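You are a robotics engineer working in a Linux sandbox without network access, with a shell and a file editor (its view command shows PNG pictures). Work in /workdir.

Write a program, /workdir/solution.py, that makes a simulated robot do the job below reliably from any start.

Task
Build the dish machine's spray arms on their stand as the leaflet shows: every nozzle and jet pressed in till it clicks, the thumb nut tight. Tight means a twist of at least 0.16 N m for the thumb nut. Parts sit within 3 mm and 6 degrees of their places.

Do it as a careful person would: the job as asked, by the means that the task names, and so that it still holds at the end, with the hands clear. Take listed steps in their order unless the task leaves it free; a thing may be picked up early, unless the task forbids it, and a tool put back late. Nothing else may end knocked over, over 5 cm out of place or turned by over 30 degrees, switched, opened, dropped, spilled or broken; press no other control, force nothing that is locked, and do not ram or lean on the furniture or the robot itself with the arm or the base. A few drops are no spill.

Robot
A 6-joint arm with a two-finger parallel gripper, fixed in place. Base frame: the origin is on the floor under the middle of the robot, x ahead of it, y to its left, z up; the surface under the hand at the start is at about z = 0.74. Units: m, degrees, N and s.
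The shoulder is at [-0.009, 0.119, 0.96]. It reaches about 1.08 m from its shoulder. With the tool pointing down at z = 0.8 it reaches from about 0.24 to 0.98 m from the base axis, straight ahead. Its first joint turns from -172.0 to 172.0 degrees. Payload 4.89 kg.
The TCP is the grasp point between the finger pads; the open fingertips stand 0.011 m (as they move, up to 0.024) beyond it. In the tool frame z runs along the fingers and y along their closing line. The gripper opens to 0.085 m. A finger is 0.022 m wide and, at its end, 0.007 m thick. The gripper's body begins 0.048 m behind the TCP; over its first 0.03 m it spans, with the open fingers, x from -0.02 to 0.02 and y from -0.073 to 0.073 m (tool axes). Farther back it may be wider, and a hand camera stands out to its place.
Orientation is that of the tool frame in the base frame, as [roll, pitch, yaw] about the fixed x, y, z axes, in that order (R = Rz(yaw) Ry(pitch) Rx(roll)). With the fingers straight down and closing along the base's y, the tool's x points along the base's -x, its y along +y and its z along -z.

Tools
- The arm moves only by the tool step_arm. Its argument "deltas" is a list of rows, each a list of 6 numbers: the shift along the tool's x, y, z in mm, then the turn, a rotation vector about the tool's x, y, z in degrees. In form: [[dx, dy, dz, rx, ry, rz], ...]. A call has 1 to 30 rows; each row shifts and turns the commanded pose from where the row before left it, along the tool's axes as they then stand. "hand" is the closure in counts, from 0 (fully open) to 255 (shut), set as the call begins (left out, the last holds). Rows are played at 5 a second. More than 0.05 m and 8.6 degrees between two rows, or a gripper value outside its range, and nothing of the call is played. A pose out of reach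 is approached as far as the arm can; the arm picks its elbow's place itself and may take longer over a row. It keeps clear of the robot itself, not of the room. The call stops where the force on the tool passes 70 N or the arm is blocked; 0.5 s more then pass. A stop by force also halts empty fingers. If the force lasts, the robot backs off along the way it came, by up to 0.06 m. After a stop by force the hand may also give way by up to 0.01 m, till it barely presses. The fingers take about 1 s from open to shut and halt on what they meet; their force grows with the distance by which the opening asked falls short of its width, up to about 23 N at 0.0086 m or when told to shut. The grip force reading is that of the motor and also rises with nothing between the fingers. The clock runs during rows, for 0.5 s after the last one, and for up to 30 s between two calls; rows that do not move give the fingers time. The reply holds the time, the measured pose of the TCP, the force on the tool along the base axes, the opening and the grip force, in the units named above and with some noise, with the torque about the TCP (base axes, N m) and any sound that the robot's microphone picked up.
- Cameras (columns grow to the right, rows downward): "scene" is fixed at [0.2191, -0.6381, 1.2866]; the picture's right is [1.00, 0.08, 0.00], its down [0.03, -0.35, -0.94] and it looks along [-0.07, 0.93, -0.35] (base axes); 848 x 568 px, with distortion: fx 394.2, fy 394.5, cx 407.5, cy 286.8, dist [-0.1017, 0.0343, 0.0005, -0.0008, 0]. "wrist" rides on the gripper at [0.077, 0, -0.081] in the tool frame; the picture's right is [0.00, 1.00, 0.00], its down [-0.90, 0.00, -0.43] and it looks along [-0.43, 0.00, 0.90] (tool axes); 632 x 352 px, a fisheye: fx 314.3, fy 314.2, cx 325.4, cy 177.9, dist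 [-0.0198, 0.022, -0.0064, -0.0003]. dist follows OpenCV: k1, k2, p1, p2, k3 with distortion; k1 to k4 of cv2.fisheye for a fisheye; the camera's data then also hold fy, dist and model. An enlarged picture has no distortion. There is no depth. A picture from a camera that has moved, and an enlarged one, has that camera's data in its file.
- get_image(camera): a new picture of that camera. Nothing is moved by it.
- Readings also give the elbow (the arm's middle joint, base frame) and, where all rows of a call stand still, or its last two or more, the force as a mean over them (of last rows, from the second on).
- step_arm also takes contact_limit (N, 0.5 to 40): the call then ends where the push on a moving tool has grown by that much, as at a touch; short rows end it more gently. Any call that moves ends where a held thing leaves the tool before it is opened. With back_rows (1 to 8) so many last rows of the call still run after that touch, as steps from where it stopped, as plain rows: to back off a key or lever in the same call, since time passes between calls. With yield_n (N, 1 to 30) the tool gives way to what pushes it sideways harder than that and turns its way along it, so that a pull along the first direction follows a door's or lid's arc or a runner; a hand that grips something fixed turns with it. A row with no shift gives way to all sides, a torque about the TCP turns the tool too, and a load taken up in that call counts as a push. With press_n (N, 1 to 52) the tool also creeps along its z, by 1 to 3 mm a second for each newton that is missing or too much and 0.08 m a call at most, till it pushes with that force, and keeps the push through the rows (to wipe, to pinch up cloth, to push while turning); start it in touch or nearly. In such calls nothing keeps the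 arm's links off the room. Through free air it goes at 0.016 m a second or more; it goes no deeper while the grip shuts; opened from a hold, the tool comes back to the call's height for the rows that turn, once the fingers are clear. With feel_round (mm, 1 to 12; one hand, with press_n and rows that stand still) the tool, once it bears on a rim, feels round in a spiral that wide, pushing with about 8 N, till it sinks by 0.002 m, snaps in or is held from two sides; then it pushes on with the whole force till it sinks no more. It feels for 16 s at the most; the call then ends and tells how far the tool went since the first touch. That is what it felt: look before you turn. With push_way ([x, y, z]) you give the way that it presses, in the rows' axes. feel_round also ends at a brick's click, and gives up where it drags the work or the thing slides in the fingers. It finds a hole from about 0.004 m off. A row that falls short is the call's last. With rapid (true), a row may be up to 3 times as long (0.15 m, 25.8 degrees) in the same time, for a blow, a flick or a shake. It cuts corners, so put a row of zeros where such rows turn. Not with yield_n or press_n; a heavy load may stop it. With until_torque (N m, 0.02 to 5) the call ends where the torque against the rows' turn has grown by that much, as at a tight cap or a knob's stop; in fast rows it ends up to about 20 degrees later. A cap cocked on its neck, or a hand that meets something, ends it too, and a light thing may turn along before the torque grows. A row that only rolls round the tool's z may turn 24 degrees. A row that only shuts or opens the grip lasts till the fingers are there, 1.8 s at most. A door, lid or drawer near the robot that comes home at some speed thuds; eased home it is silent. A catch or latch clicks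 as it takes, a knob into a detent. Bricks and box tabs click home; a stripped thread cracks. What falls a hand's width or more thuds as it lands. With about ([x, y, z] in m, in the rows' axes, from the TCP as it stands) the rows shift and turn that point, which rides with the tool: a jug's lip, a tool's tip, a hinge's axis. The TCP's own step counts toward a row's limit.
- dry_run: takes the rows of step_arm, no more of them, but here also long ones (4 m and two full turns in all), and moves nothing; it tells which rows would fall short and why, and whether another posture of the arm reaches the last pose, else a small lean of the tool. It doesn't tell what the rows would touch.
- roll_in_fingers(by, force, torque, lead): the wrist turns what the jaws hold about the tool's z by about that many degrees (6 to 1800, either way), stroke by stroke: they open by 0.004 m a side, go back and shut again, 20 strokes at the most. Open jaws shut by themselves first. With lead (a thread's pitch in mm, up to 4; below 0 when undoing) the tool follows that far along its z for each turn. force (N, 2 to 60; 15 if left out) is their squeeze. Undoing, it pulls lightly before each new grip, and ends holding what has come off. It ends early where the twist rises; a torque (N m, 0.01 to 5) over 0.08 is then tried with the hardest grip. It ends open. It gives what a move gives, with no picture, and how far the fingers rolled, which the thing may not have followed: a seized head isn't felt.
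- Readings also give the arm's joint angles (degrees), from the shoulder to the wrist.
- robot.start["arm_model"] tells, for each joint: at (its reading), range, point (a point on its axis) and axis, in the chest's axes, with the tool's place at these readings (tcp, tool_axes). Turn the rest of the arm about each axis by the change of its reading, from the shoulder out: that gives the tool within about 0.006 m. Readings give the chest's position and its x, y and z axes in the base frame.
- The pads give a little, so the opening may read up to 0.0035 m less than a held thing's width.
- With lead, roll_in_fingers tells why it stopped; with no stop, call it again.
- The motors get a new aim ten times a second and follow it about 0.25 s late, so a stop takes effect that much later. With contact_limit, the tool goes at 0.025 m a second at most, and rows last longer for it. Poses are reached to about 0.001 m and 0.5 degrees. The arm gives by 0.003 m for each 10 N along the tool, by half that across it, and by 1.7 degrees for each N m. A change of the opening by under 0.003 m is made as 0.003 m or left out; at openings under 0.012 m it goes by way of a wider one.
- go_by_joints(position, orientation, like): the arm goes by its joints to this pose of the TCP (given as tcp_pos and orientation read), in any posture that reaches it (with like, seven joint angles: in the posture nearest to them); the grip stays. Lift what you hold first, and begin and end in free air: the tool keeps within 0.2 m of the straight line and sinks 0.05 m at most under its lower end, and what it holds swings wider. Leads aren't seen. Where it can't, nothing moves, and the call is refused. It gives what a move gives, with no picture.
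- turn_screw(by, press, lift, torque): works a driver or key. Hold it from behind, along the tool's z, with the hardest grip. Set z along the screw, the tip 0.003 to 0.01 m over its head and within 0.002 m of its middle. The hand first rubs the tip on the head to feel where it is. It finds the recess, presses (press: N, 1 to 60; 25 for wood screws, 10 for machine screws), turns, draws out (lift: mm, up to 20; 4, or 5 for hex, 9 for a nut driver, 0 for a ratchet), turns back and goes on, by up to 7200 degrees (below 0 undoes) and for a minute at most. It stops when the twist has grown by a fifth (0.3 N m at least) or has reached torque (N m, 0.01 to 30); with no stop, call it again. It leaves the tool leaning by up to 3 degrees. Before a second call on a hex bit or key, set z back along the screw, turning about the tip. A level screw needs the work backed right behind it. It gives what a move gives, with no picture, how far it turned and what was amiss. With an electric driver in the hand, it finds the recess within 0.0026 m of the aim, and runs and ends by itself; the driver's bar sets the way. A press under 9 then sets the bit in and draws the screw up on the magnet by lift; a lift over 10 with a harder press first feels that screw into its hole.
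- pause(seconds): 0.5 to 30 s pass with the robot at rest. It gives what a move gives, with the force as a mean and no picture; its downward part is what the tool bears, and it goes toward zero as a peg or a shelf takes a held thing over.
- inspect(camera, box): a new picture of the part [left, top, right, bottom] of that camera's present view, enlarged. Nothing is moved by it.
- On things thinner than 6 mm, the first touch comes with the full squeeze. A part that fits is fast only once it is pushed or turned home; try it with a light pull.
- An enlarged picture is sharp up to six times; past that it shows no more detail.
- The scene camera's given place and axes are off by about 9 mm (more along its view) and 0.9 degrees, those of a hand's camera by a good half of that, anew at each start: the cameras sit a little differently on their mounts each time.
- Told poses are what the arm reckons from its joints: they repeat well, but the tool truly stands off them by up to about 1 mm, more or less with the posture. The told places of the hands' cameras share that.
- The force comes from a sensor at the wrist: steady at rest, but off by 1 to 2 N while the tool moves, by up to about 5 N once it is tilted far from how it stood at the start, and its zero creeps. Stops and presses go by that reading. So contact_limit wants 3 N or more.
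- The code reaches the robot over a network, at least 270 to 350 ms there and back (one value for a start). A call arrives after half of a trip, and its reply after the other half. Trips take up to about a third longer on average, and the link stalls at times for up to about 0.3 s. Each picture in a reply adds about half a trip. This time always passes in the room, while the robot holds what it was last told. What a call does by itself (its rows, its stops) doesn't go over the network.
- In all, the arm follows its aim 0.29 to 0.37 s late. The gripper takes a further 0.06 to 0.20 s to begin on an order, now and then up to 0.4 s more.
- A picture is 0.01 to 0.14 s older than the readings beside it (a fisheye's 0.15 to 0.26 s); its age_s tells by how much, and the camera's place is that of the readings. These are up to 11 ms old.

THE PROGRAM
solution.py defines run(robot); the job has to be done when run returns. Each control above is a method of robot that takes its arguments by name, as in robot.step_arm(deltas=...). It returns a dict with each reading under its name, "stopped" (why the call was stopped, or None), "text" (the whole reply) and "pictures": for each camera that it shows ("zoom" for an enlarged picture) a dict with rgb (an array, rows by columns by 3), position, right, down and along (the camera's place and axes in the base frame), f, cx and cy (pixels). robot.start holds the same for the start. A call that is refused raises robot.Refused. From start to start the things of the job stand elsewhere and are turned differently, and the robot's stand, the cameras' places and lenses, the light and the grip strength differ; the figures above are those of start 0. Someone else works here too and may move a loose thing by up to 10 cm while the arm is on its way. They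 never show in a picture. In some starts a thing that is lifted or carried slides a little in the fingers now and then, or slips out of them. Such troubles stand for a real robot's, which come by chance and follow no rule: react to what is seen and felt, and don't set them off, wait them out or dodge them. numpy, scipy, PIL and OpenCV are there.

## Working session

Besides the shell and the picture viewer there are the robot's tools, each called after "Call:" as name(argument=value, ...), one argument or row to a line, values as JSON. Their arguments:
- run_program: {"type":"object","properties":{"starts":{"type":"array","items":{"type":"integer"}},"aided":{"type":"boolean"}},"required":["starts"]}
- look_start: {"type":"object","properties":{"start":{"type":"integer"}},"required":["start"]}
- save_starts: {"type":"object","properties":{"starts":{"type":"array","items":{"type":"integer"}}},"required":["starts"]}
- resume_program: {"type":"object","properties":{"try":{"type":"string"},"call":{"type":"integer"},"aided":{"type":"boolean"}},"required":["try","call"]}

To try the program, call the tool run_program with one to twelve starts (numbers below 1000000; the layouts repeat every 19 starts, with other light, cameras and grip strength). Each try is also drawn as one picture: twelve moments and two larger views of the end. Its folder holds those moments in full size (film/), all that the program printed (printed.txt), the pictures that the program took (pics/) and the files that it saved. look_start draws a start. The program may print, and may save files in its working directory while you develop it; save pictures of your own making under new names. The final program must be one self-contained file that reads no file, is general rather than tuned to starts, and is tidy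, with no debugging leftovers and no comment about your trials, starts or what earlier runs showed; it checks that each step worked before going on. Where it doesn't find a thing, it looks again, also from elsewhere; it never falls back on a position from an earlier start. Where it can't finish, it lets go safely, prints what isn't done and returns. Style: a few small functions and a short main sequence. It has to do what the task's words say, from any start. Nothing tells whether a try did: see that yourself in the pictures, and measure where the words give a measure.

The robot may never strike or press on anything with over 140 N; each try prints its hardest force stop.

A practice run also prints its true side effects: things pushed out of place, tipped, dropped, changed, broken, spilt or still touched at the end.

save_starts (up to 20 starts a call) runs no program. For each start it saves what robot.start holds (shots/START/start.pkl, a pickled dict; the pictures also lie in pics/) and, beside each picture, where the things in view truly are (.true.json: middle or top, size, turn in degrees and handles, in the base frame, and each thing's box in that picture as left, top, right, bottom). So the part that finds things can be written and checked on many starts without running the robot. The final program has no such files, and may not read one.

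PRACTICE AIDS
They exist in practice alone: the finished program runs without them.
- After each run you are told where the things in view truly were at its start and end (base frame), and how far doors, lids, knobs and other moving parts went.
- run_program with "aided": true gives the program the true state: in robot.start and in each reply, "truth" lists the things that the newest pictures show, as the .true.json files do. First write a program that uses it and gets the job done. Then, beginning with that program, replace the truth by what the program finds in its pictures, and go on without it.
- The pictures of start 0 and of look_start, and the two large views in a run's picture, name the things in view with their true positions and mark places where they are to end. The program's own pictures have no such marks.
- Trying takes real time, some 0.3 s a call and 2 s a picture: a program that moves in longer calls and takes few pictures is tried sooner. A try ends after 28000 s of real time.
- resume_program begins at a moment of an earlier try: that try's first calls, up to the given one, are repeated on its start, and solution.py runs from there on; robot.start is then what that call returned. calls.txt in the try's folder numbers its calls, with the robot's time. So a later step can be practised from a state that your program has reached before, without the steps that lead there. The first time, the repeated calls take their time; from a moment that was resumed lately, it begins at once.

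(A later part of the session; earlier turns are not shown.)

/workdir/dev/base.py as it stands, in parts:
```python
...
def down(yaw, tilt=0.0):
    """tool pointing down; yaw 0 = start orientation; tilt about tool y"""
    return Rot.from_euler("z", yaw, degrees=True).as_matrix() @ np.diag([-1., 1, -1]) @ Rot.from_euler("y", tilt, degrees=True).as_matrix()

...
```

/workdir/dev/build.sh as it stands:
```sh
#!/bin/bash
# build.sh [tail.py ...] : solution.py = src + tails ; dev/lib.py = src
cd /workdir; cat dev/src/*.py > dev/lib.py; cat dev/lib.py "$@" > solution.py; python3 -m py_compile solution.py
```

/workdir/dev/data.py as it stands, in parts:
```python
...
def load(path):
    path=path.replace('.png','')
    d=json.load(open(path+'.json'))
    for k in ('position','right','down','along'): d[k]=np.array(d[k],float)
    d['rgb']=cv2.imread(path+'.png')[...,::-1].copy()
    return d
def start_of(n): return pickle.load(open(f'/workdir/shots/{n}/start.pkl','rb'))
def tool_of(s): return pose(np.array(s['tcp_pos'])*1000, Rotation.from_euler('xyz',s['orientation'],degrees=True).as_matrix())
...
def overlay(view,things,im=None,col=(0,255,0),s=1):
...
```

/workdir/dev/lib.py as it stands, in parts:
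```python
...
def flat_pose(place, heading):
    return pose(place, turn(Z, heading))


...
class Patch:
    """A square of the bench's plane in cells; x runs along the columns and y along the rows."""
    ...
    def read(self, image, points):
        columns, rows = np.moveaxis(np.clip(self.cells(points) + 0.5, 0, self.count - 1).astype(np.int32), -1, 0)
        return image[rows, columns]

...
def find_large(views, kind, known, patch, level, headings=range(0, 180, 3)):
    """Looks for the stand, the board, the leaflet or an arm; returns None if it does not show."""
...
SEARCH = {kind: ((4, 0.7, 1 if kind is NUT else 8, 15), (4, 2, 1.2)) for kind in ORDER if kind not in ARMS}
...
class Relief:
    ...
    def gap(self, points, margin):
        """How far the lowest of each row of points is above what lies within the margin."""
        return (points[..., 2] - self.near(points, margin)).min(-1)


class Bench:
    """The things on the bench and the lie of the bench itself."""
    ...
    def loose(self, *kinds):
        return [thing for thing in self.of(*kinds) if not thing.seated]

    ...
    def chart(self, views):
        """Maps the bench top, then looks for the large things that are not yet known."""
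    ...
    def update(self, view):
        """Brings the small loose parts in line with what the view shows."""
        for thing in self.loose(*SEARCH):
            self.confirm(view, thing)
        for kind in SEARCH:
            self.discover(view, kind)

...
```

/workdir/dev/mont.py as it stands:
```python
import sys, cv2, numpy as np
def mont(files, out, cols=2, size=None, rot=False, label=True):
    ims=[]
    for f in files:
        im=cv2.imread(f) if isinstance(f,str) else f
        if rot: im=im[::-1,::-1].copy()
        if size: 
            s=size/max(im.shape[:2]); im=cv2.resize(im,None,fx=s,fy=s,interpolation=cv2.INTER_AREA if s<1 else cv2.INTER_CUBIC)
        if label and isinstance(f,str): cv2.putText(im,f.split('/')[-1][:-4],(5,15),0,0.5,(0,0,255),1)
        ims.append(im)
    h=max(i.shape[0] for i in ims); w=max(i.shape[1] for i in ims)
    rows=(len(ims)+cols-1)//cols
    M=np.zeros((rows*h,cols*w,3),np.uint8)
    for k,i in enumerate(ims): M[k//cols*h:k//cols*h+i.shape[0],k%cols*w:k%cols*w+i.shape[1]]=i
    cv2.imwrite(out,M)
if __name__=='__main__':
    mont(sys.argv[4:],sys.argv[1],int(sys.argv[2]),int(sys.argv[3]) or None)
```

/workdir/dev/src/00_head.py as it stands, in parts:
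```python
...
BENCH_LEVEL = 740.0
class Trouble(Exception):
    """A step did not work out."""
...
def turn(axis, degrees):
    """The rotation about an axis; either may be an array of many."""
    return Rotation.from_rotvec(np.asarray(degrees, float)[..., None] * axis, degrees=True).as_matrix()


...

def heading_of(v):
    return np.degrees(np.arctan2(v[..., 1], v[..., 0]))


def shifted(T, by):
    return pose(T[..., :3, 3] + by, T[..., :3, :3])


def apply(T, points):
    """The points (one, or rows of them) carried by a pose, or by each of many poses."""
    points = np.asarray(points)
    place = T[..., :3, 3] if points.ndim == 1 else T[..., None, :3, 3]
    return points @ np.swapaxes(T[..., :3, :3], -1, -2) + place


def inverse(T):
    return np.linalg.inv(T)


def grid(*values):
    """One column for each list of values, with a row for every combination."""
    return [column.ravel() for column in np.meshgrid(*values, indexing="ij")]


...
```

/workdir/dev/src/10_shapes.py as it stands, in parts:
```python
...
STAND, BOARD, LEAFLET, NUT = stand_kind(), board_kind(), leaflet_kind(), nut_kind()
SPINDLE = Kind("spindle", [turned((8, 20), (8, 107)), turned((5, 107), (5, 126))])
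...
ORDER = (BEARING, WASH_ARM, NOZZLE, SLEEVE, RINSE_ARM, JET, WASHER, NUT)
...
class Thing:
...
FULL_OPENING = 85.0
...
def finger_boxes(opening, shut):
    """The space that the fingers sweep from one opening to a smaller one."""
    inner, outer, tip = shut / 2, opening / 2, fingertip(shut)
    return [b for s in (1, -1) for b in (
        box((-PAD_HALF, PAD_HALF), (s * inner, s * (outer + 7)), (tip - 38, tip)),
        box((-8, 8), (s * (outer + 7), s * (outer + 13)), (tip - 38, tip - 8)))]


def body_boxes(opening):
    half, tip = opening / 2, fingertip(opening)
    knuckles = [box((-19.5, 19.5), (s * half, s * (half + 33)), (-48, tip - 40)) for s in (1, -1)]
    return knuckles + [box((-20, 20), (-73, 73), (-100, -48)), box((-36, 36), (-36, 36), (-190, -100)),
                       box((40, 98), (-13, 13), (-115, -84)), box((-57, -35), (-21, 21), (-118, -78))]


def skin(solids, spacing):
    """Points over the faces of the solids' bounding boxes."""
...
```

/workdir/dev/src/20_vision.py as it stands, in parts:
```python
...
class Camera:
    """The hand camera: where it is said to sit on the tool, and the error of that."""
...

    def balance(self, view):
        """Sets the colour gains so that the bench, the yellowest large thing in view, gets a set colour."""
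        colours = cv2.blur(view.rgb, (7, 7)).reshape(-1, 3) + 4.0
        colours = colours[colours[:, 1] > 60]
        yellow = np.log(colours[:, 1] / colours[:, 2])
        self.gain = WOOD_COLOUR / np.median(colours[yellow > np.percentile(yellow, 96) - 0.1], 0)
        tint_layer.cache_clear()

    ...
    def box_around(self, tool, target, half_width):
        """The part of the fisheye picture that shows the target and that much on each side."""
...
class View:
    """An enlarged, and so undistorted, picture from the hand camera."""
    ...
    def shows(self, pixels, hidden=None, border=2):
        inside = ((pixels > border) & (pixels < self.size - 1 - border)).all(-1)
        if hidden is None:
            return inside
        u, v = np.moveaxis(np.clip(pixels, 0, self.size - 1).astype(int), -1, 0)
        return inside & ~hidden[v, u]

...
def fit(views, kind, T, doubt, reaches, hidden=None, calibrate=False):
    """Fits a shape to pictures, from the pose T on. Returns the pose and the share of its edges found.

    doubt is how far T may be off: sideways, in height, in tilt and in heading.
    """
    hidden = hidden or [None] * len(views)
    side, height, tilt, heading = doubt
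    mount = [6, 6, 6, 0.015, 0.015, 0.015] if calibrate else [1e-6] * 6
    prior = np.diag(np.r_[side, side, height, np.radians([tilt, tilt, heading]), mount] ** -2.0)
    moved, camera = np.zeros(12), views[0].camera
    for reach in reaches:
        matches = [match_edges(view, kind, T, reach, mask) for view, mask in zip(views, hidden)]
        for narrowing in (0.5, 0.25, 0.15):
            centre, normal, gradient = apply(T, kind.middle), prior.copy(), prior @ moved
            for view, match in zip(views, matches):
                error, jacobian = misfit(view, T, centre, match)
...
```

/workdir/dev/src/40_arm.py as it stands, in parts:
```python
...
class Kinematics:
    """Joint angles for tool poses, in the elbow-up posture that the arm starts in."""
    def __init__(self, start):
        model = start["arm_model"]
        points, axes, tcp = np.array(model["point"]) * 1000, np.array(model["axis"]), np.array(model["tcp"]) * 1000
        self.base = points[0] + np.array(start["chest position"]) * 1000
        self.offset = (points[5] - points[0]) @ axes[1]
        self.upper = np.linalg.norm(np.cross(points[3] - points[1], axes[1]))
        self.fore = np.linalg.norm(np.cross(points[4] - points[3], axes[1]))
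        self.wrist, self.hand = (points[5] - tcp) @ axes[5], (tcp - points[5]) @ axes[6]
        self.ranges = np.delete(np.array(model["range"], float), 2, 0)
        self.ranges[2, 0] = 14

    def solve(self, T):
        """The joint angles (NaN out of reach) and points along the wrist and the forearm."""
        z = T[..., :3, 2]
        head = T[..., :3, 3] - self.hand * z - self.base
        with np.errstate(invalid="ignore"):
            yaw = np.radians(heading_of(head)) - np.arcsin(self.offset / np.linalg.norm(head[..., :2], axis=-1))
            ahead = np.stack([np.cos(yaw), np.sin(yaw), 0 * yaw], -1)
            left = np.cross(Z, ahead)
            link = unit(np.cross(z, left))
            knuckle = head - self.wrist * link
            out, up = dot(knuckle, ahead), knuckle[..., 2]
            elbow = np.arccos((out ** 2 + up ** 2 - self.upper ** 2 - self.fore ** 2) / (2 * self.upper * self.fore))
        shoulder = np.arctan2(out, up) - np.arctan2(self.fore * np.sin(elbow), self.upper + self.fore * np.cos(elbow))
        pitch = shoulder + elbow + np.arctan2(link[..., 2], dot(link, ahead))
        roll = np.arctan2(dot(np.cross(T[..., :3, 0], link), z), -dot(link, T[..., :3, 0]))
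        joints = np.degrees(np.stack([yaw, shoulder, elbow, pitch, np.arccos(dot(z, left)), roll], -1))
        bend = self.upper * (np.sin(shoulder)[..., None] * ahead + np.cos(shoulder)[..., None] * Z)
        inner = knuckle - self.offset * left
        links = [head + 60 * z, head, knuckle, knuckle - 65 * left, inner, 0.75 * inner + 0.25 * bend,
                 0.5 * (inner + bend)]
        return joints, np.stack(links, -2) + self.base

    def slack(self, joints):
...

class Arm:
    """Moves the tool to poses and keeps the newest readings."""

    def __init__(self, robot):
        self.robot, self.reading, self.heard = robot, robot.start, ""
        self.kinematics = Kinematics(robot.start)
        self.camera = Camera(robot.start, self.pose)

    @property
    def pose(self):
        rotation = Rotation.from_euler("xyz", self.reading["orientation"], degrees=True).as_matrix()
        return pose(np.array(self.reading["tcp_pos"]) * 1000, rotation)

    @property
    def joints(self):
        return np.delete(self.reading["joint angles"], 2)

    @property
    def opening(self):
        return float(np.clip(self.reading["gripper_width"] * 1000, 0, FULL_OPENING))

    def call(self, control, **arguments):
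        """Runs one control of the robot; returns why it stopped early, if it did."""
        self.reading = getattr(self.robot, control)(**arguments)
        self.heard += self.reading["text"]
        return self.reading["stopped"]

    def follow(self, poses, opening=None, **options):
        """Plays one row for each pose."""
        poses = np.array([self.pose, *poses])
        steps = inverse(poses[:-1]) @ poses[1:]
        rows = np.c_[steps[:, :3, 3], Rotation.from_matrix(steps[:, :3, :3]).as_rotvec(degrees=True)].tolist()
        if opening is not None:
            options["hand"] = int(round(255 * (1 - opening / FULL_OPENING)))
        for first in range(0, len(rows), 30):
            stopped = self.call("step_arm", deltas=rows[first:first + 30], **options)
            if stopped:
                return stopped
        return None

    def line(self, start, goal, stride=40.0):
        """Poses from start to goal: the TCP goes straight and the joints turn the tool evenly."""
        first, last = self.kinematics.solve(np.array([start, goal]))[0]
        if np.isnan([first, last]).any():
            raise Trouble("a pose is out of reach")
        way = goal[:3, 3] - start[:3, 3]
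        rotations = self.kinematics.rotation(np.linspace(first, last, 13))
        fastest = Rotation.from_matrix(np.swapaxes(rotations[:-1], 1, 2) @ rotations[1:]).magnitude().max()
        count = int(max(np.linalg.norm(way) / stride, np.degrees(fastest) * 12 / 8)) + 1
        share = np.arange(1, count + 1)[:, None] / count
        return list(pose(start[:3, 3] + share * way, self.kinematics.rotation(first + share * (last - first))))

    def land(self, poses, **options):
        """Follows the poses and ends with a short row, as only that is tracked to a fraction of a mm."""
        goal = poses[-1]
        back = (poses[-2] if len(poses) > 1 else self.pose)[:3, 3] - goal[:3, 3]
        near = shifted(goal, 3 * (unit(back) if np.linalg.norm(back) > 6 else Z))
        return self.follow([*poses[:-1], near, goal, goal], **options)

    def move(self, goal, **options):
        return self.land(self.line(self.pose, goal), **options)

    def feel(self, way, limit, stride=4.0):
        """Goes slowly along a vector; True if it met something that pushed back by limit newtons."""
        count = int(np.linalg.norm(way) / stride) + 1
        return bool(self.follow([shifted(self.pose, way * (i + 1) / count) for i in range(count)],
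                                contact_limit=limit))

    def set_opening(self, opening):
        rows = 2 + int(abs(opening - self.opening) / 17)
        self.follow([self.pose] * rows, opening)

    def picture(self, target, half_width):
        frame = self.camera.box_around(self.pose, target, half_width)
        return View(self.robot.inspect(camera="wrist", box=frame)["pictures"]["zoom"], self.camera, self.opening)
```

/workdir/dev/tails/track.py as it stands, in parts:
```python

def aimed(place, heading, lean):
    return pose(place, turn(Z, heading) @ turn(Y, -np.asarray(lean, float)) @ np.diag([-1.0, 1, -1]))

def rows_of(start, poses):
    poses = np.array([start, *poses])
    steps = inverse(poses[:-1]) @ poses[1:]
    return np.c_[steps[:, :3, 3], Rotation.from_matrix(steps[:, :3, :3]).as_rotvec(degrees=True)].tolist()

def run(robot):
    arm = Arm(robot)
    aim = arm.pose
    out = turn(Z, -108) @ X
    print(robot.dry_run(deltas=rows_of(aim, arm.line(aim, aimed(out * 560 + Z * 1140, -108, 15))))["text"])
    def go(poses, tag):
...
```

```bash
cd /workdir && python3 - <<'EOF'
p='dev/src/00_head.py'
s=open(p).read()
s=s.replace('''def heading_of(v):''','''def aimed(place, heading, lean):
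    """A tool pose whose fingers lean from straight down toward a heading, with the camera behind them."""
    return pose(place, turn(Z, heading) @ turn(Y, -np.asarray(lean, float)) @ np.diag([-1.0, 1, -1]))


def between(first, last, share):
    """The pose that share of the way from the first to the last."""
    way = Rotation.from_matrix(first[:3, :3].T @ last[:3, :3]).as_rotvec()
    return pose((1 - share) * first[:3, 3] + share * last[:3, 3],
                first[:3, :3] @ Rotation.from_rotvec(share * way).as_matrix())


def heading_of(v):''')
open(p,'w').write(s)
p='dev/src/40_arm.py'
s=open(p).read()
s=s.replace('''        self.ranges[2, 0] = 14
''','''        self.ranges[2, 0], self.ranges[4] = 14, (25, 155)
''')
s=s.replace('''        return joints, np.stack(links, -2) + self.base
''','''        return joints, np.nan_to_num(np.stack(links, -2)) + self.base
''')
a=s.index('class Arm:')
s=s[:a]+'''class Arm:
    """Moves the tool to poses and keeps the newest readings."""

    def __init__(self, robot):
        self.robot, self.reading, self.heard = robot, robot.start, ""
        self.kinematics = Kinematics(robot.start)
        self.camera = Camera(robot.start, self.pose)
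        self.aim = self.pose

    @property
    def pose(self):
        rotation = Rotation.from_euler("xyz", self.reading["orientation"], degrees=True).as_matrix()
        return pose(np.array(self.reading["tcp_pos"]) * 1000, rotation)

    @property
    def joints(self):
        return np.delete(self.reading["joint angles"], 2)

    @property
    def opening(self):
        return float(np.clip(self.reading["gripper_width"] * 1000, 0, FULL_OPENING))

    def call(self, control, **arguments):
        """Runs one control of the robot; returns why it stopped early, if it did."""
        try:
            self.reading = getattr(self.robot, control)(**arguments)
        except self.robot.Refused as refusal:
            raise Trouble(f"{control} was refused: {refusal}") from refusal
        self.heard += self.reading["text"]
        self.aim = self.pose
        return self.reading["stopped"]

    def follow(self, poses, opening=None, **options):
        """Plays one row for each pose; returns why it stopped early, if it did."""
        poses = np.array([self.aim, *poses])
        steps = inverse(poses[:-1]) @ poses[1:]
        rows = np.c_[steps[:, :3, 3], Rotation.from_matrix(steps[:, :3, :3]).as_rotvec(degrees=True)].tolist()
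        if opening is not None:
            options["hand"] = int(round(255 * (1 - opening / FULL_OPENING)))
        for first in range(0, len(rows), 30):
            stopped = self.call("step_arm", deltas=rows[first:first + 30], **options)
            if stopped:
                return stopped
        self.aim = poses[-1]
        return None

    def line(self, start, goal, stride=40.0):
        """Poses from start to goal: the TCP goes straight and the joints turn the tool evenly."""
        first, last = self.kinematics.solve(np.array([start, goal]))[0]
        if np.isnan([first, last]).any():
            raise Trouble("a pose is out of reach")
        way = goal[:3, 3] - start[:3, 3]
        rotations = self.kinematics.rotation(np.linspace(first, last, 13))
        fastest = Rotation.from_matrix(np.swapaxes(rotations[:-1], 1, 2) @ rotations[1:]).magnitude().max()
        count = int(max(np.linalg.norm(way), np.degrees(fastest) * 12 * 5) / stride) + 1
        share = np.arange(1, count + 1)[:, None] / count
        return list(pose(start[:3, 3] + share * way, self.kinematics.rotation(first + share * (last - first))))

    def land(self, poses, opening=None):
        """Follows poses through free air and ends with a short row, as that is tracked most closely."""
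        goal = poses[-1]
        stopped = self.follow([*poses[:-1], shifted(goal, 3 * Z), goal, goal], opening)
        if stopped or np.linalg.norm(self.pose[:3, 3] - goal[:3, 3]) > 8:
            self.aim = self.pose
            raise Trouble(f"the arm did not get there ({stopped})")
        self.aim = between(goal, self.pose, 0.5)

    def move(self, goal, opening=None):
        self.land(self.line(self.aim, goal), opening)

    def feel(self, way, limit, stride=4.0):
        """Goes slowly along a vector; True if it met something that pushed back by limit newtons."""
        count = int(np.linalg.norm(way) / stride) + 1
        return bool(self.follow([shifted(self.aim, way * (i + 1) / count) for i in range(count)], contact_limit=limit))

    def set_opening(self, opening):
        self.follow([self.aim] * (2 + int(abs(opening - self.opening) / 17)), opening)

    def picture(self, target, half_width):
        frame = self.camera.box_around(self.pose, target, half_width)
        return View(self.robot.inspect(camera="wrist", box=frame)["pictures"]["zoom"], self.camera, self.opening)


'''
open(p,'w').write(s)
EOF
cat > dev/src/50_plan.py <<'EOF'
# ---------------------------------------------------------------- planning

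LINK_RADIUS = 50


@lru_cache
def body_skin(opening):
    return skin(body_boxes(opening), 13)


@lru_cache
def finger_skin(opening, shut, spacing):
    return skin(finger_boxes(opening, shut), spacing)


def in_batches(measure, tools):
    return np.concatenate([np.zeros(0)] + [measure(tools[i:i + 500].astype(np.float32))
                                           for i in range(0, len(tools), 500)])


class Planner:
    """Judges tool poses against what is known of the bench."""

    def __init__(self, kinematics, bench):
        self.kinematics, self.bench = kinematics, bench

    def slack(self, tools):
        """The degrees left in the joints' ranges; negative out of reach or near the robot's own column."""
        joints, links = self.kinematics.solve(tools)
        apart = np.linalg.norm(links[..., :4, :2] - self.kinematics.base[:2], axis=-1).min(-1) > 230
        return np.where(apart, self.kinematics.slack(joints), -1.0)

    def rise(self, tools, points, relief, margin):
        """How far each pose must rise for the arm's links and these points of the tool to keep a margin."""
        def measure(batch):
            links = relief.gap(self.kinematics.solve(batch)[1], LINK_RADIUS + margin) - LINK_RADIUS
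            return margin - np.minimum(relief.gap(apply(batch, points), margin), links)
        return in_batches(measure, tools)

    def way(self, line, points):
        """Lifts a close-set line of poses over what is under it; returns the poses to play."""
        line = np.array(line)
        relief = self.bench.relief(self.bench.things)
        needed = line[:, 2, 3] + np.maximum(self.rise(line, points, relief, 14), 0)
        steps = np.abs(np.subtract.outer(np.arange(len(line)), np.arange(len(line))))
        lifted = line.copy()
        lifted[:, 2, 3] = np.maximum((needed - 12 * np.maximum(steps - 2, 0)).max(1), line[:, 2, 3])
        if self.kinematics.slack(self.kinematics.solve(lifted)[0]).min() < -8 or np.isnan(self.kinematics.solve(lifted)[0]).any():
            raise Trouble("no clear way is within reach")
        poses = [line[0]]
        for target in [lifted[0], *lifted[:-1:2], lifted[-1], lifted[-1], line[-1]]:
            count = int(np.linalg.norm(target[:3, 3] - poses[-1][:3, 3]) / 46) + 1
            poses += [between(poses[-1], target, (i + 1) / count) for i in range(count)]
        return poses[1:]

    def viewpoint(self, target, distance, slant, camera, joints, rng):
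        """A clear pose from which the camera sees the target at about that slant from straight down."""
        headings, leans, gazes = grid(np.arange(-150, 151, 30), (-25, -10, 5, 20, 35), (3, 14, 25))
        headings = headings + heading_of(target)
        rays = aimed(target, headings, leans + gazes)[:, :3, 2]
        tools = aimed(target - distance * rays, headings, leans) @ pose(-camera.on_tool[:3, 3])
        relief = self.bench.relief(self.bench.things)
        points = np.vstack([body_skin(FULL_OPENING), finger_skin(FULL_OPENING, 0, 13)])
        clear = (self.slack(tools) > 8) & (self.rise(tools, points, relief, 14) <= 0)
        if not clear.any():
            raise Trouble("there is no clear viewpoint")
        sight = target - np.arange(40, 160, 8)[:, None] * rays[:, None]
        effort = np.abs(self.kinematics.solve(tools)[0] - joints).max(1)
        cost = np.abs(np.abs(leans + gazes) - slant) + effort / 8 + 40 * (relief.gap(sight, 14) < 0)
        return tools[np.argmin(np.where(clear, cost + rng.uniform(0, 5, len(cost)), np.inf))]


EOF
cat > dev/src/60_job.py <<'EOF'
# ---------------------------------------------------------------- looking around

class Worker:
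    """The arm at the bench: it knows what is there and what it holds, and finds its own way."""

    def __init__(self, robot):
        self.arm, self.rng = Arm(robot), np.random.default_rng(0)
        self.bench = self.planner = self.held = None

    def travel(self, goal, opening=None):
        widest = round(max(self.arm.opening, opening or 0))
        points = [body_skin(widest), finger_skin(widest, 0, 13)]
        if self.held:
            points.append(apply(self.held.pose, skin(self.held.kind.solids, 10)))
        line = [self.arm.aim, *self.arm.line(self.arm.aim, goal, stride=20)]
        self.arm.land(self.planner.way(line, np.vstack(points)), opening)

    def look(self, target, distance=250, half_width=125, slant=15):
        """Takes a picture of a place from a clear viewpoint, and notes what it shows."""
        arm = self.arm
        self.travel(self.planner.viewpoint(target, distance, slant, arm.camera, arm.joints, self.rng), FULL_OPENING)
        view = arm.picture(target, half_width)
        self.bench.update(view)
        return view


def high_pose(heading):
    """A pose well above the bench from which the camera looks out along a heading."""
    return aimed(turn(Z, heading) @ X * 540 + Z * (BENCH_LEVEL + 400), heading, 12)


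def from_above(arm, heading, radii, half_width):
    """Pictures of places along a heading, taken from high up; none if the arm cannot turn that far."""
    try:
        arm.move(high_pose(heading), FULL_OPENING)
    except Trouble:
        return []
    return [arm.picture(turn(Z, heading) @ X * radius + Z * BENCH_LEVEL, half_width) for radius in radii]


def find_stand(arm):
    views = [arm.picture(apply(arm.pose, 350 * Z), 450)]
    ahead = heading_of(arm.pose[:3, 3])
    for heading in (None, 0, 40, -40, 75, -75):
        if heading is not None:
            views += from_above(arm, heading + ahead / 4, [600], 500)
        arm.camera.balance(views)
        stand = find_large(views[-1:], STAND, [], Patch(views[-1].tool[:3, 3], 700, 4), BENCH_LEVEL)
        if stand:
            return stand
    raise Trouble("the stand was not found")


def calibrate(arm, stand):
    """Views the stand from several sides and solves for its pose and the camera's mount together."""
    target, views = stand.pose[:3, 3] + 30 * Z, []
    for heading, lean, gaze, distance in ((140, 0, 18, 330), (70, -15, 5, 300), (0, 25, 5, 350),
                                          (0, -20, 25, 290), (-70, 10, 20, 330), (-140, -10, 10, 330)):
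        heading += heading_of(target)
        eye = target - distance * aimed(target, heading, lean + gaze)[:3, 2]
        arm.move(aimed(eye, heading, lean) @ pose(-arm.camera.on_tool[:3, 3]), FULL_OPENING)
        views.append(arm.picture(target, 190))
    stand.pose, support = fit(views, STAND, stand.pose, (8, 1.5, 0.1, 3), (10, 7, 4, 2, 1.5, 1, 1),
                              [view.hand for view in views], calibrate=True)
    if support < 0.5:
        raise Trouble("the stand could not be measured")
    return views


def survey(worker):
    """Finds the stand, calibrates the camera on it and maps the bench."""
    arm = worker.arm
    stand = find_stand(arm)
    close, views = calibrate(arm, stand), []
    for side in (-52, -26, 0, 26, 52):
        views += from_above(arm, heading_of(stand.pose[:3, 3]) + side, (520, 860), 290)
    worker.bench = Bench(stand)
    worker.planner = Planner(arm.kinematics, worker.bench)
    worker.bench.chart(views + close)
    for view in close + views:
        worker.bench.update(view)


EOF
python3 - <<'EOF'
p='/workdir/dev/src/20_vision.py'
s=open(p).read()
s=s.replace('''    def balance(self, view):''','''    def balance(self, views):''').replace('''        colours = cv2.blur(view.rgb, (7, 7)).reshape(-1, 3) + 4.0
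''','''        colours = np.vstack([cv2.blur(view.rgb, (7, 7)).reshape(-1, 3) for view in views]) + 4.0
''')
open(p,'w').write(s)
EOF
cat > dev/tails/survey1.py <<'EOF'
def run(robot):
    import pickle, time
    w = Worker(robot)
    t = time.time()
    survey(w)
    e = w.arm.camera.error
    print(np.round(w.bench.stand[:3, 3], 1), np.round(e[:3, 3], 1), np.round(Rotation.from_matrix(e[:3, :3]).as_rotvec(degrees=True), 2), time.time() - t)
    pickle.dump((e, w.arm.camera.gain, w.bench.top, w.bench.ground, [(x.kind.name, x.pose) for x in w.bench.things]), open("bench.pkl", "wb"))
    for thing in w.bench.loose(*SEARCH)[::2]:
        if thing in w.bench.things:
            try:
                w.look(thing.middle)
            except Trouble as trouble:
                print(trouble, thing.middle)
    pickle.dump((e, w.arm.camera.gain, w.bench.top, w.bench.ground, [(x.kind.name, x.pose) for x in w.bench.things]), open("bench2.pkl", "wb"))
EOF
dev/build.sh dev/tails/survey1.py
```

```text
(no output)
```

Call:
run_program(
  starts=[13],
)

```text
start 13: the program crashed; ended at 31 s after 15 calls; force stops 0; side effects: none; picture: runs/013_start13/film.png
truly, at the start (base frame, m): wash arm middle [0.286, 0.346, 0.751], turned -129.0 degrees; rinse arm middle [0.111, 0.453, 0.748], turned -97.0 degrees; thrust bearing middle [0.626, 0.201, 0.745], turned 10.0 degrees; spacer sleeve middle [0.784, -0.112, 0.757], turned 145.0 degrees; top washer middle [0.435, 0.01, 0.744], turned -149.0 degrees; wash nozzle middle [0.512, 0.15, 0.756], turned 67.0 degrees; wash nozzle middle [0.517, 0.041, 0.75], turned -7.0 degrees; wash nozzle middle [0.517, -0.123, 0.75], turned 124.0 degrees; wash nozzle middle [0.711, -0.164, 0.75], turned 28.0 degrees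; wash nozzle middle [0.855, -0.056, 0.75], turned 177.0 degrees; wash nozzle middle [0.727, 0.158, 0.75], turned 60.0 degrees; rinse jet middle [0.502, -0.001, 0.748], turned -43.0 degrees; rinse jet middle [0.546, -0.016, 0.75], turned 135.0 degrees; rinse jet middle [0.708, 0.214, 0.748], turned -66.0 degrees; rinse jet middle [0.453, 0.073, 0.748], turned 22.0 degrees; thumb nut middle [0.902, 0.045, 0.749], turned 104.0 degrees
truly, at the end (base frame, m): wash arm middle [0.286, 0.346, 0.751], turned -129.0 degrees; rinse arm middle [0.111, 0.453, 0.748], turned -97.0 degrees; thrust bearing middle [0.626, 0.201, 0.745], turned 10.0 degrees; spacer sleeve middle [0.784, -0.112, 0.757], turned 145.0 degrees; top washer middle [0.435, 0.01, 0.744], turned -149.0 degrees; wash nozzle middle [0.512, 0.15, 0.756], turned 67.0 degrees; wash nozzle middle [0.517, 0.041, 0.75], turned -7.0 degrees; wash nozzle middle [0.517, -0.123, 0.75], turned 124.0 degrees; wash nozzle middle [0.711, -0.164, 0.75], turned 28.0 degrees; wash nozzle middle [0.855, -0.056, 0.75], turned 177.0 degrees; wash nozzle middle [0.727, 0.158, 0.75], turned 60.0 degrees; rinse jet middle [0.502, -0.001, 0.748], turned -43.0 degrees; rinse jet middle [0.546, -0.016, 0.75], turned 135.0 degrees; rinse jet middle [0.708, 0.214, 0.748], turned -66.0 degrees; rinse jet middle [0.453, 0.073, 0.748], turned 22.0 degrees; thumb nut middle [0.902, 0.045, 0.749], turned 104.0 degrees
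Traceback (most recent call last):
  File "solution.py", line 1079, in run
    survey(w)
    ~~~~~~^^^
  File "solution.py", line 1065, in survey
    close, views = calibrate(arm, stand), []
                   ~~~~~~~~~^^^^^^^^^^^^
  File "solution.py", line 1057, in calibrate
    raise Trouble("the stand could not be measured")
<run_path>.Trouble: the stand could not be measured
```

```bash
cd /workdir && cat >> dev/data.py <<'EOF'
def run_views(folder, n=None):
    n=int(folder.split('start')[-1].strip('/')) if n is None else n
    pic=load(f'{folder}/pics/000_wrist') 
    s=start_of(n%19)
    cam=Camera(s,tool_of(s))
    files=sorted(glob.glob(f'{folder}/pics/*zoom.png'))
    vs=[View(load(f),cam,85.0) for f in files]
    for v,f in zip(vs,files): v.name=f.split('/')[-1][:3]
    return vs
def rv(T): return np.round(Rotation.from_matrix(T[:3,:3]).as_rotvec(degrees=True),2)
KINDS={k.name:k for k in (STAND,SPINDLE,BOARD,LEAFLET,*ORDER)}
EOF
cat > /tmp/a.py <<'EOF'
import sys,time; sys.path.insert(0,'/workdir/dev')
from data import *
vs=run_views('/workdir/runs/013_start13'); cam=vs[0].camera; cam.balance(vs[:2]); print(len(vs))
st=find_large(vs[1:2],STAND,[],Patch(vs[1].tool[:3,3],700,4),740); print(st.pose[:3,3],heading_of(st.pose[:3,0]))
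c=vs[2:]
T=st.pose
for rs in ((10,7,4),(2,1.5,1,1)):
    T,su=fit(c,STAND,T,(8,1.5,0.1,3),rs,[v.hand for v in c],calibrate=True); print(T[:3,3],su,cam.error[:3,3],rv(cam.error))
mont([overlay(v,[Thing(STAND,T)]) for v in c],'/workdir/v/a.png',3,632)
EOF
python3 /tmp/a.py
```

```text
8
[475.40819168 205.17089614 740.3949745 ] 134.39410222106147
[474.82688013 195.04962151 737.89673097] 0.25455992513579095 [ 1.46606729 -2.00453312  6.31211307] [ 0.02 -0.23 -0.57]
[474.93966673 193.44560833 739.18973505] 0.3821418678710914 [-0.61920745 -0.35923822  8.8567285 ] [ 0.37  0.03 -1.04]
```

View /workdir/v/a.png

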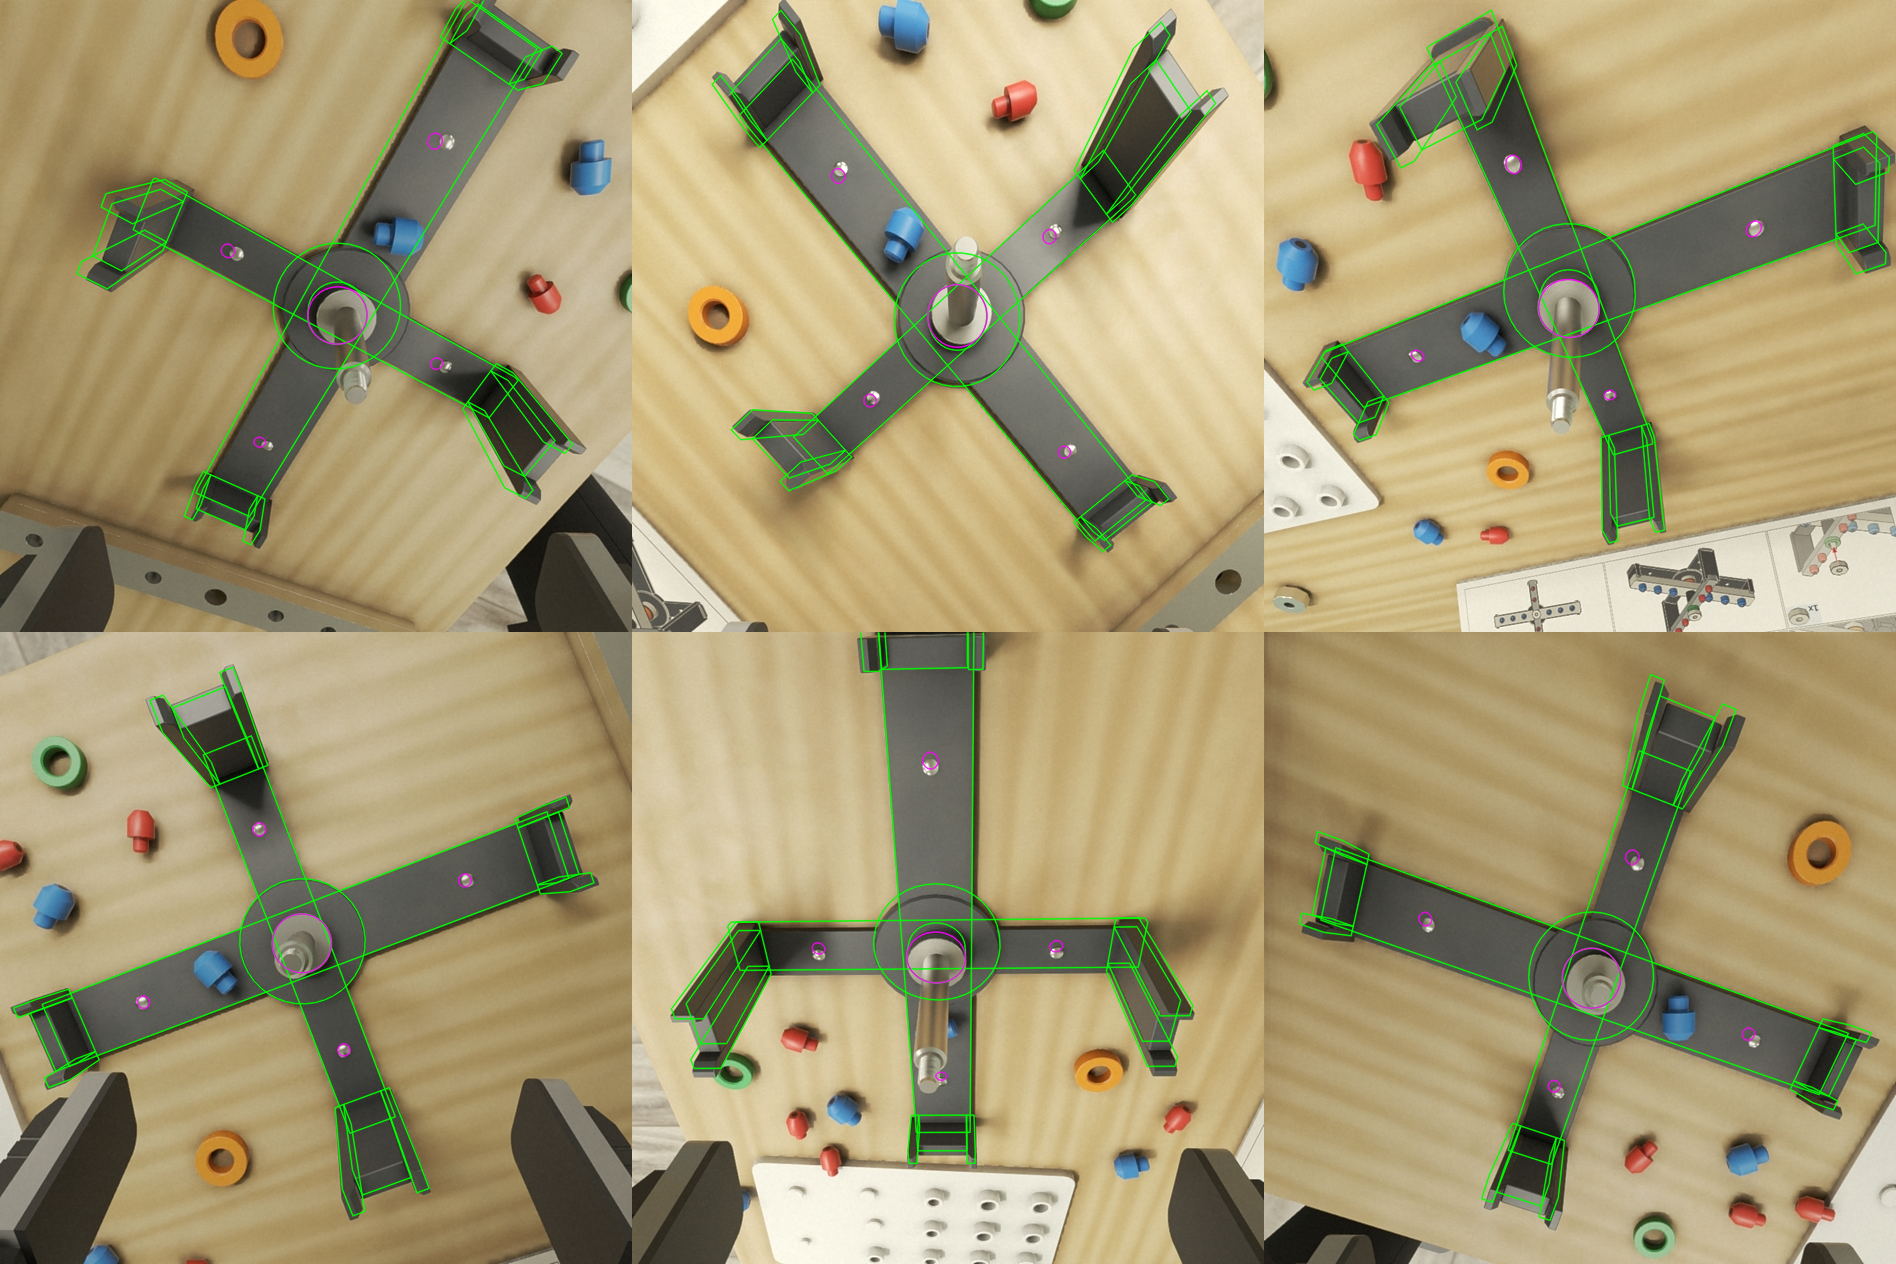

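```bash
cd /workdir && cat > /tmp/a.py <<'EOF'
import sys,time; sys.path.insert(0,'/workdir/dev')
from data import *
vs=run_views('/workdir/runs/013_start13'); cam=vs[0].camera; cam.balance(vs[:2]); print(len(vs))
st=find_large(vs[1:2],STAND,[],Patch(vs[1].tool[:3,3],700,4),740)
c=vs[2:]
Ts=[]
for v in c:
    s=find_large([v],STAND,[],Patch(st.pose[:3,3],300,3),740)
    T,su=fit([v],STAND,s.pose,(8,8,1,3),(6,4,2,1.5,1,1),[v.hand]); print(np.round(T[:3,3],1),np.round(T[:2,2]*57.3,2),round(heading_of(T[:3,0]),2),round(su,2)); Ts.append(T)
from scipy.optimize import least_squares
P=np.array([[150,0,0],[-150,0,0],[0,120,60],[0,-120,60.]])
def mk(x): return pose(x[:3],Rotation.from_rotvec(x[3:],degrees=True).as_matrix())
def res(x):
    E=mk(x[:6]); S=flat_pose(x[6:9],x[9])
    return np.concatenate([(apply(v.told@E@inverse(v.told)@T,P)-apply(S,P)).ravel() for v,T in zip(c,Ts)])
r=least_squares(res,np.r_[np.zeros(6),st.pose[:3,3],135]); print(np.round(r.x,2),np.std(r.fun))
cam.error=mk(r.x[:6]); T=flat_pose(r.x[6:9],r.x[9])
T,su=fit(c,STAND,T,(8,1.5,0.1,3),(2,1.5,1,1),[v.hand for v in c],calibrate=True); print(T[:3,3],su,cam.error[:3,3],rv(cam.error))
cam.error=np.eye(4); T=st.pose
for k in range(8):
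    T,su=fit(c,STAND,T,(8,1.5,0.1,3),(12,),[v.hand for v in c],calibrate=True); print(np.round(T[:3,3],1),round(su,2),np.round(cam.error[:3,3],1),rv(cam.error))
EOF
python3 /tmp/a.py
```

```text
8Traceback (most recent call last):
  File "/tmp/a.py", line 9, in <module>
    T,su=fit([v],STAND,s.pose,(8,8,1,3),(6,4,2,1.5,1,1),[v.hand]); print(np.round(T[:3,3],1),np.round(T[:2,2]*57.3,2),round(heading_of(T[:3,0]),2),round(su,2)); Ts.append(T)
                       ^^^^^^
AttributeError: 'NoneType' object has no attribute 'pose'
```

```bash
cd /workdir && sed -i 's/    s=find_large(\[v\],STAND,\[\],Patch(st.pose\[:3,3\],300,3),740)/    s=st/; s/(6,4,2,1.5,1,1),\[v.hand\])/(20,20,15,10,6,4,2,1.5,1,1),[v.hand])/' /tmp/a.py && python3 /tmp/a.py
```

```text
8
[473.6 186.7 752.2] [-0.08  0.3 ] 134.46 0.69
[469.6 192.6 751.6] [0.4 0. ] 134.33 0.66
[467.6 193.6 750.5] [ 0.56 -0.36] 134.76 0.74
[475.8 194.8 751.3] [-0.19 -0.5 ] 134.26 0.74
[475.3 195.4 751.9] [-0.67 -0.52] 134.62 0.65
[477.3 187.6 751.8] [-0.71  0.14] 134.39 0.74
[-1.4600e+00 -3.9300e+00  9.6400e+00  1.0000e-02 -3.3000e-01 -6.7000e-01
  4.7416e+02  1.9075e+02  7.4147e+02  1.3494e+02] 0.3289129635612407
[474.24889891 190.74020154 741.23181901] 0.6912695870519878 [-0.97391996 -4.08511772  9.89715178] [ 0.   -0.39 -0.76]
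[475.  197.8 738.5] 0.09 [ 1.7 -1.4  2.9] [ 0.02 -0.18 -0.33]
[474.8 192.1 738.1] 0.31 [-1.2 -1.4  9.1] [ 0.44 -0.23 -0.69]
[474.6 191.2 739.6] 0.56 [-1.4 -2.  11.5] [ 0.43 -0.29 -0.78]
[474.5 191.1 740.2] 0.59 [-1.3 -2.7 11.3] [ 0.28 -0.32 -0.78]
[474.5 191.1 740.3] 0.59 [-1.2 -2.8 11.2] [ 0.25 -0.33 -0.78]
[474.6 191.1 740.4] 0.59 [-1.2 -2.9 11.1] [ 0.24 -0.34 -0.78]
[474.6 191.1 740.4] 0.59 [-1.1 -2.9 11.1] [ 0.24 -0.35 -0.78]
[474.6 191.1 740.4] 0.59 [-1.1 -2.9 11.1] [ 0.23 -0.36 -0.78]
```

```bash
cd /workdir && python3 - <<'EOF'
p='dev/src/60_job.py'
s=open(p).read()
s=s.replace("(8, 1.5, 0.1, 3), (10, 7, 4, 2, 1.5, 1, 1),","(15, 0.5, 0.1, 3), (24, 20, 16, 12, 12, 8, 5, 3, 2, 1, 1),")
s=s.replace("    stand.pose, support = fit(views, STAND, stand.pose,","    guess = flat_pose([*stand.pose[:2, 3], BENCH_LEVEL], heading_of(stand.pose[:3, 0]))\n    stand.pose, support = fit(views, STAND, guess,")
open(p,'w').write(s)
p='dev/src/20_vision.py'
s=open(p).read()
s=s.replace("[6, 6, 6, 0.015, 0.015, 0.015]","[12, 12, 12, 0.02, 0.02, 0.02]")
open(p,'w').write(s)
EOF
dev/build.sh dev/tails/survey1.py; wc -l dev/src/*
```

```text
  107 dev/src/00_head.py
  172 dev/src/10_shapes.py
  226 dev/src/20_vision.py
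  144 dev/src/30_detect.py
  137 dev/src/35_bench.py
  133 dev/src/40_arm.py
   72 dev/src/50_plan.py
   84 dev/src/60_job.py
 1075 total
```

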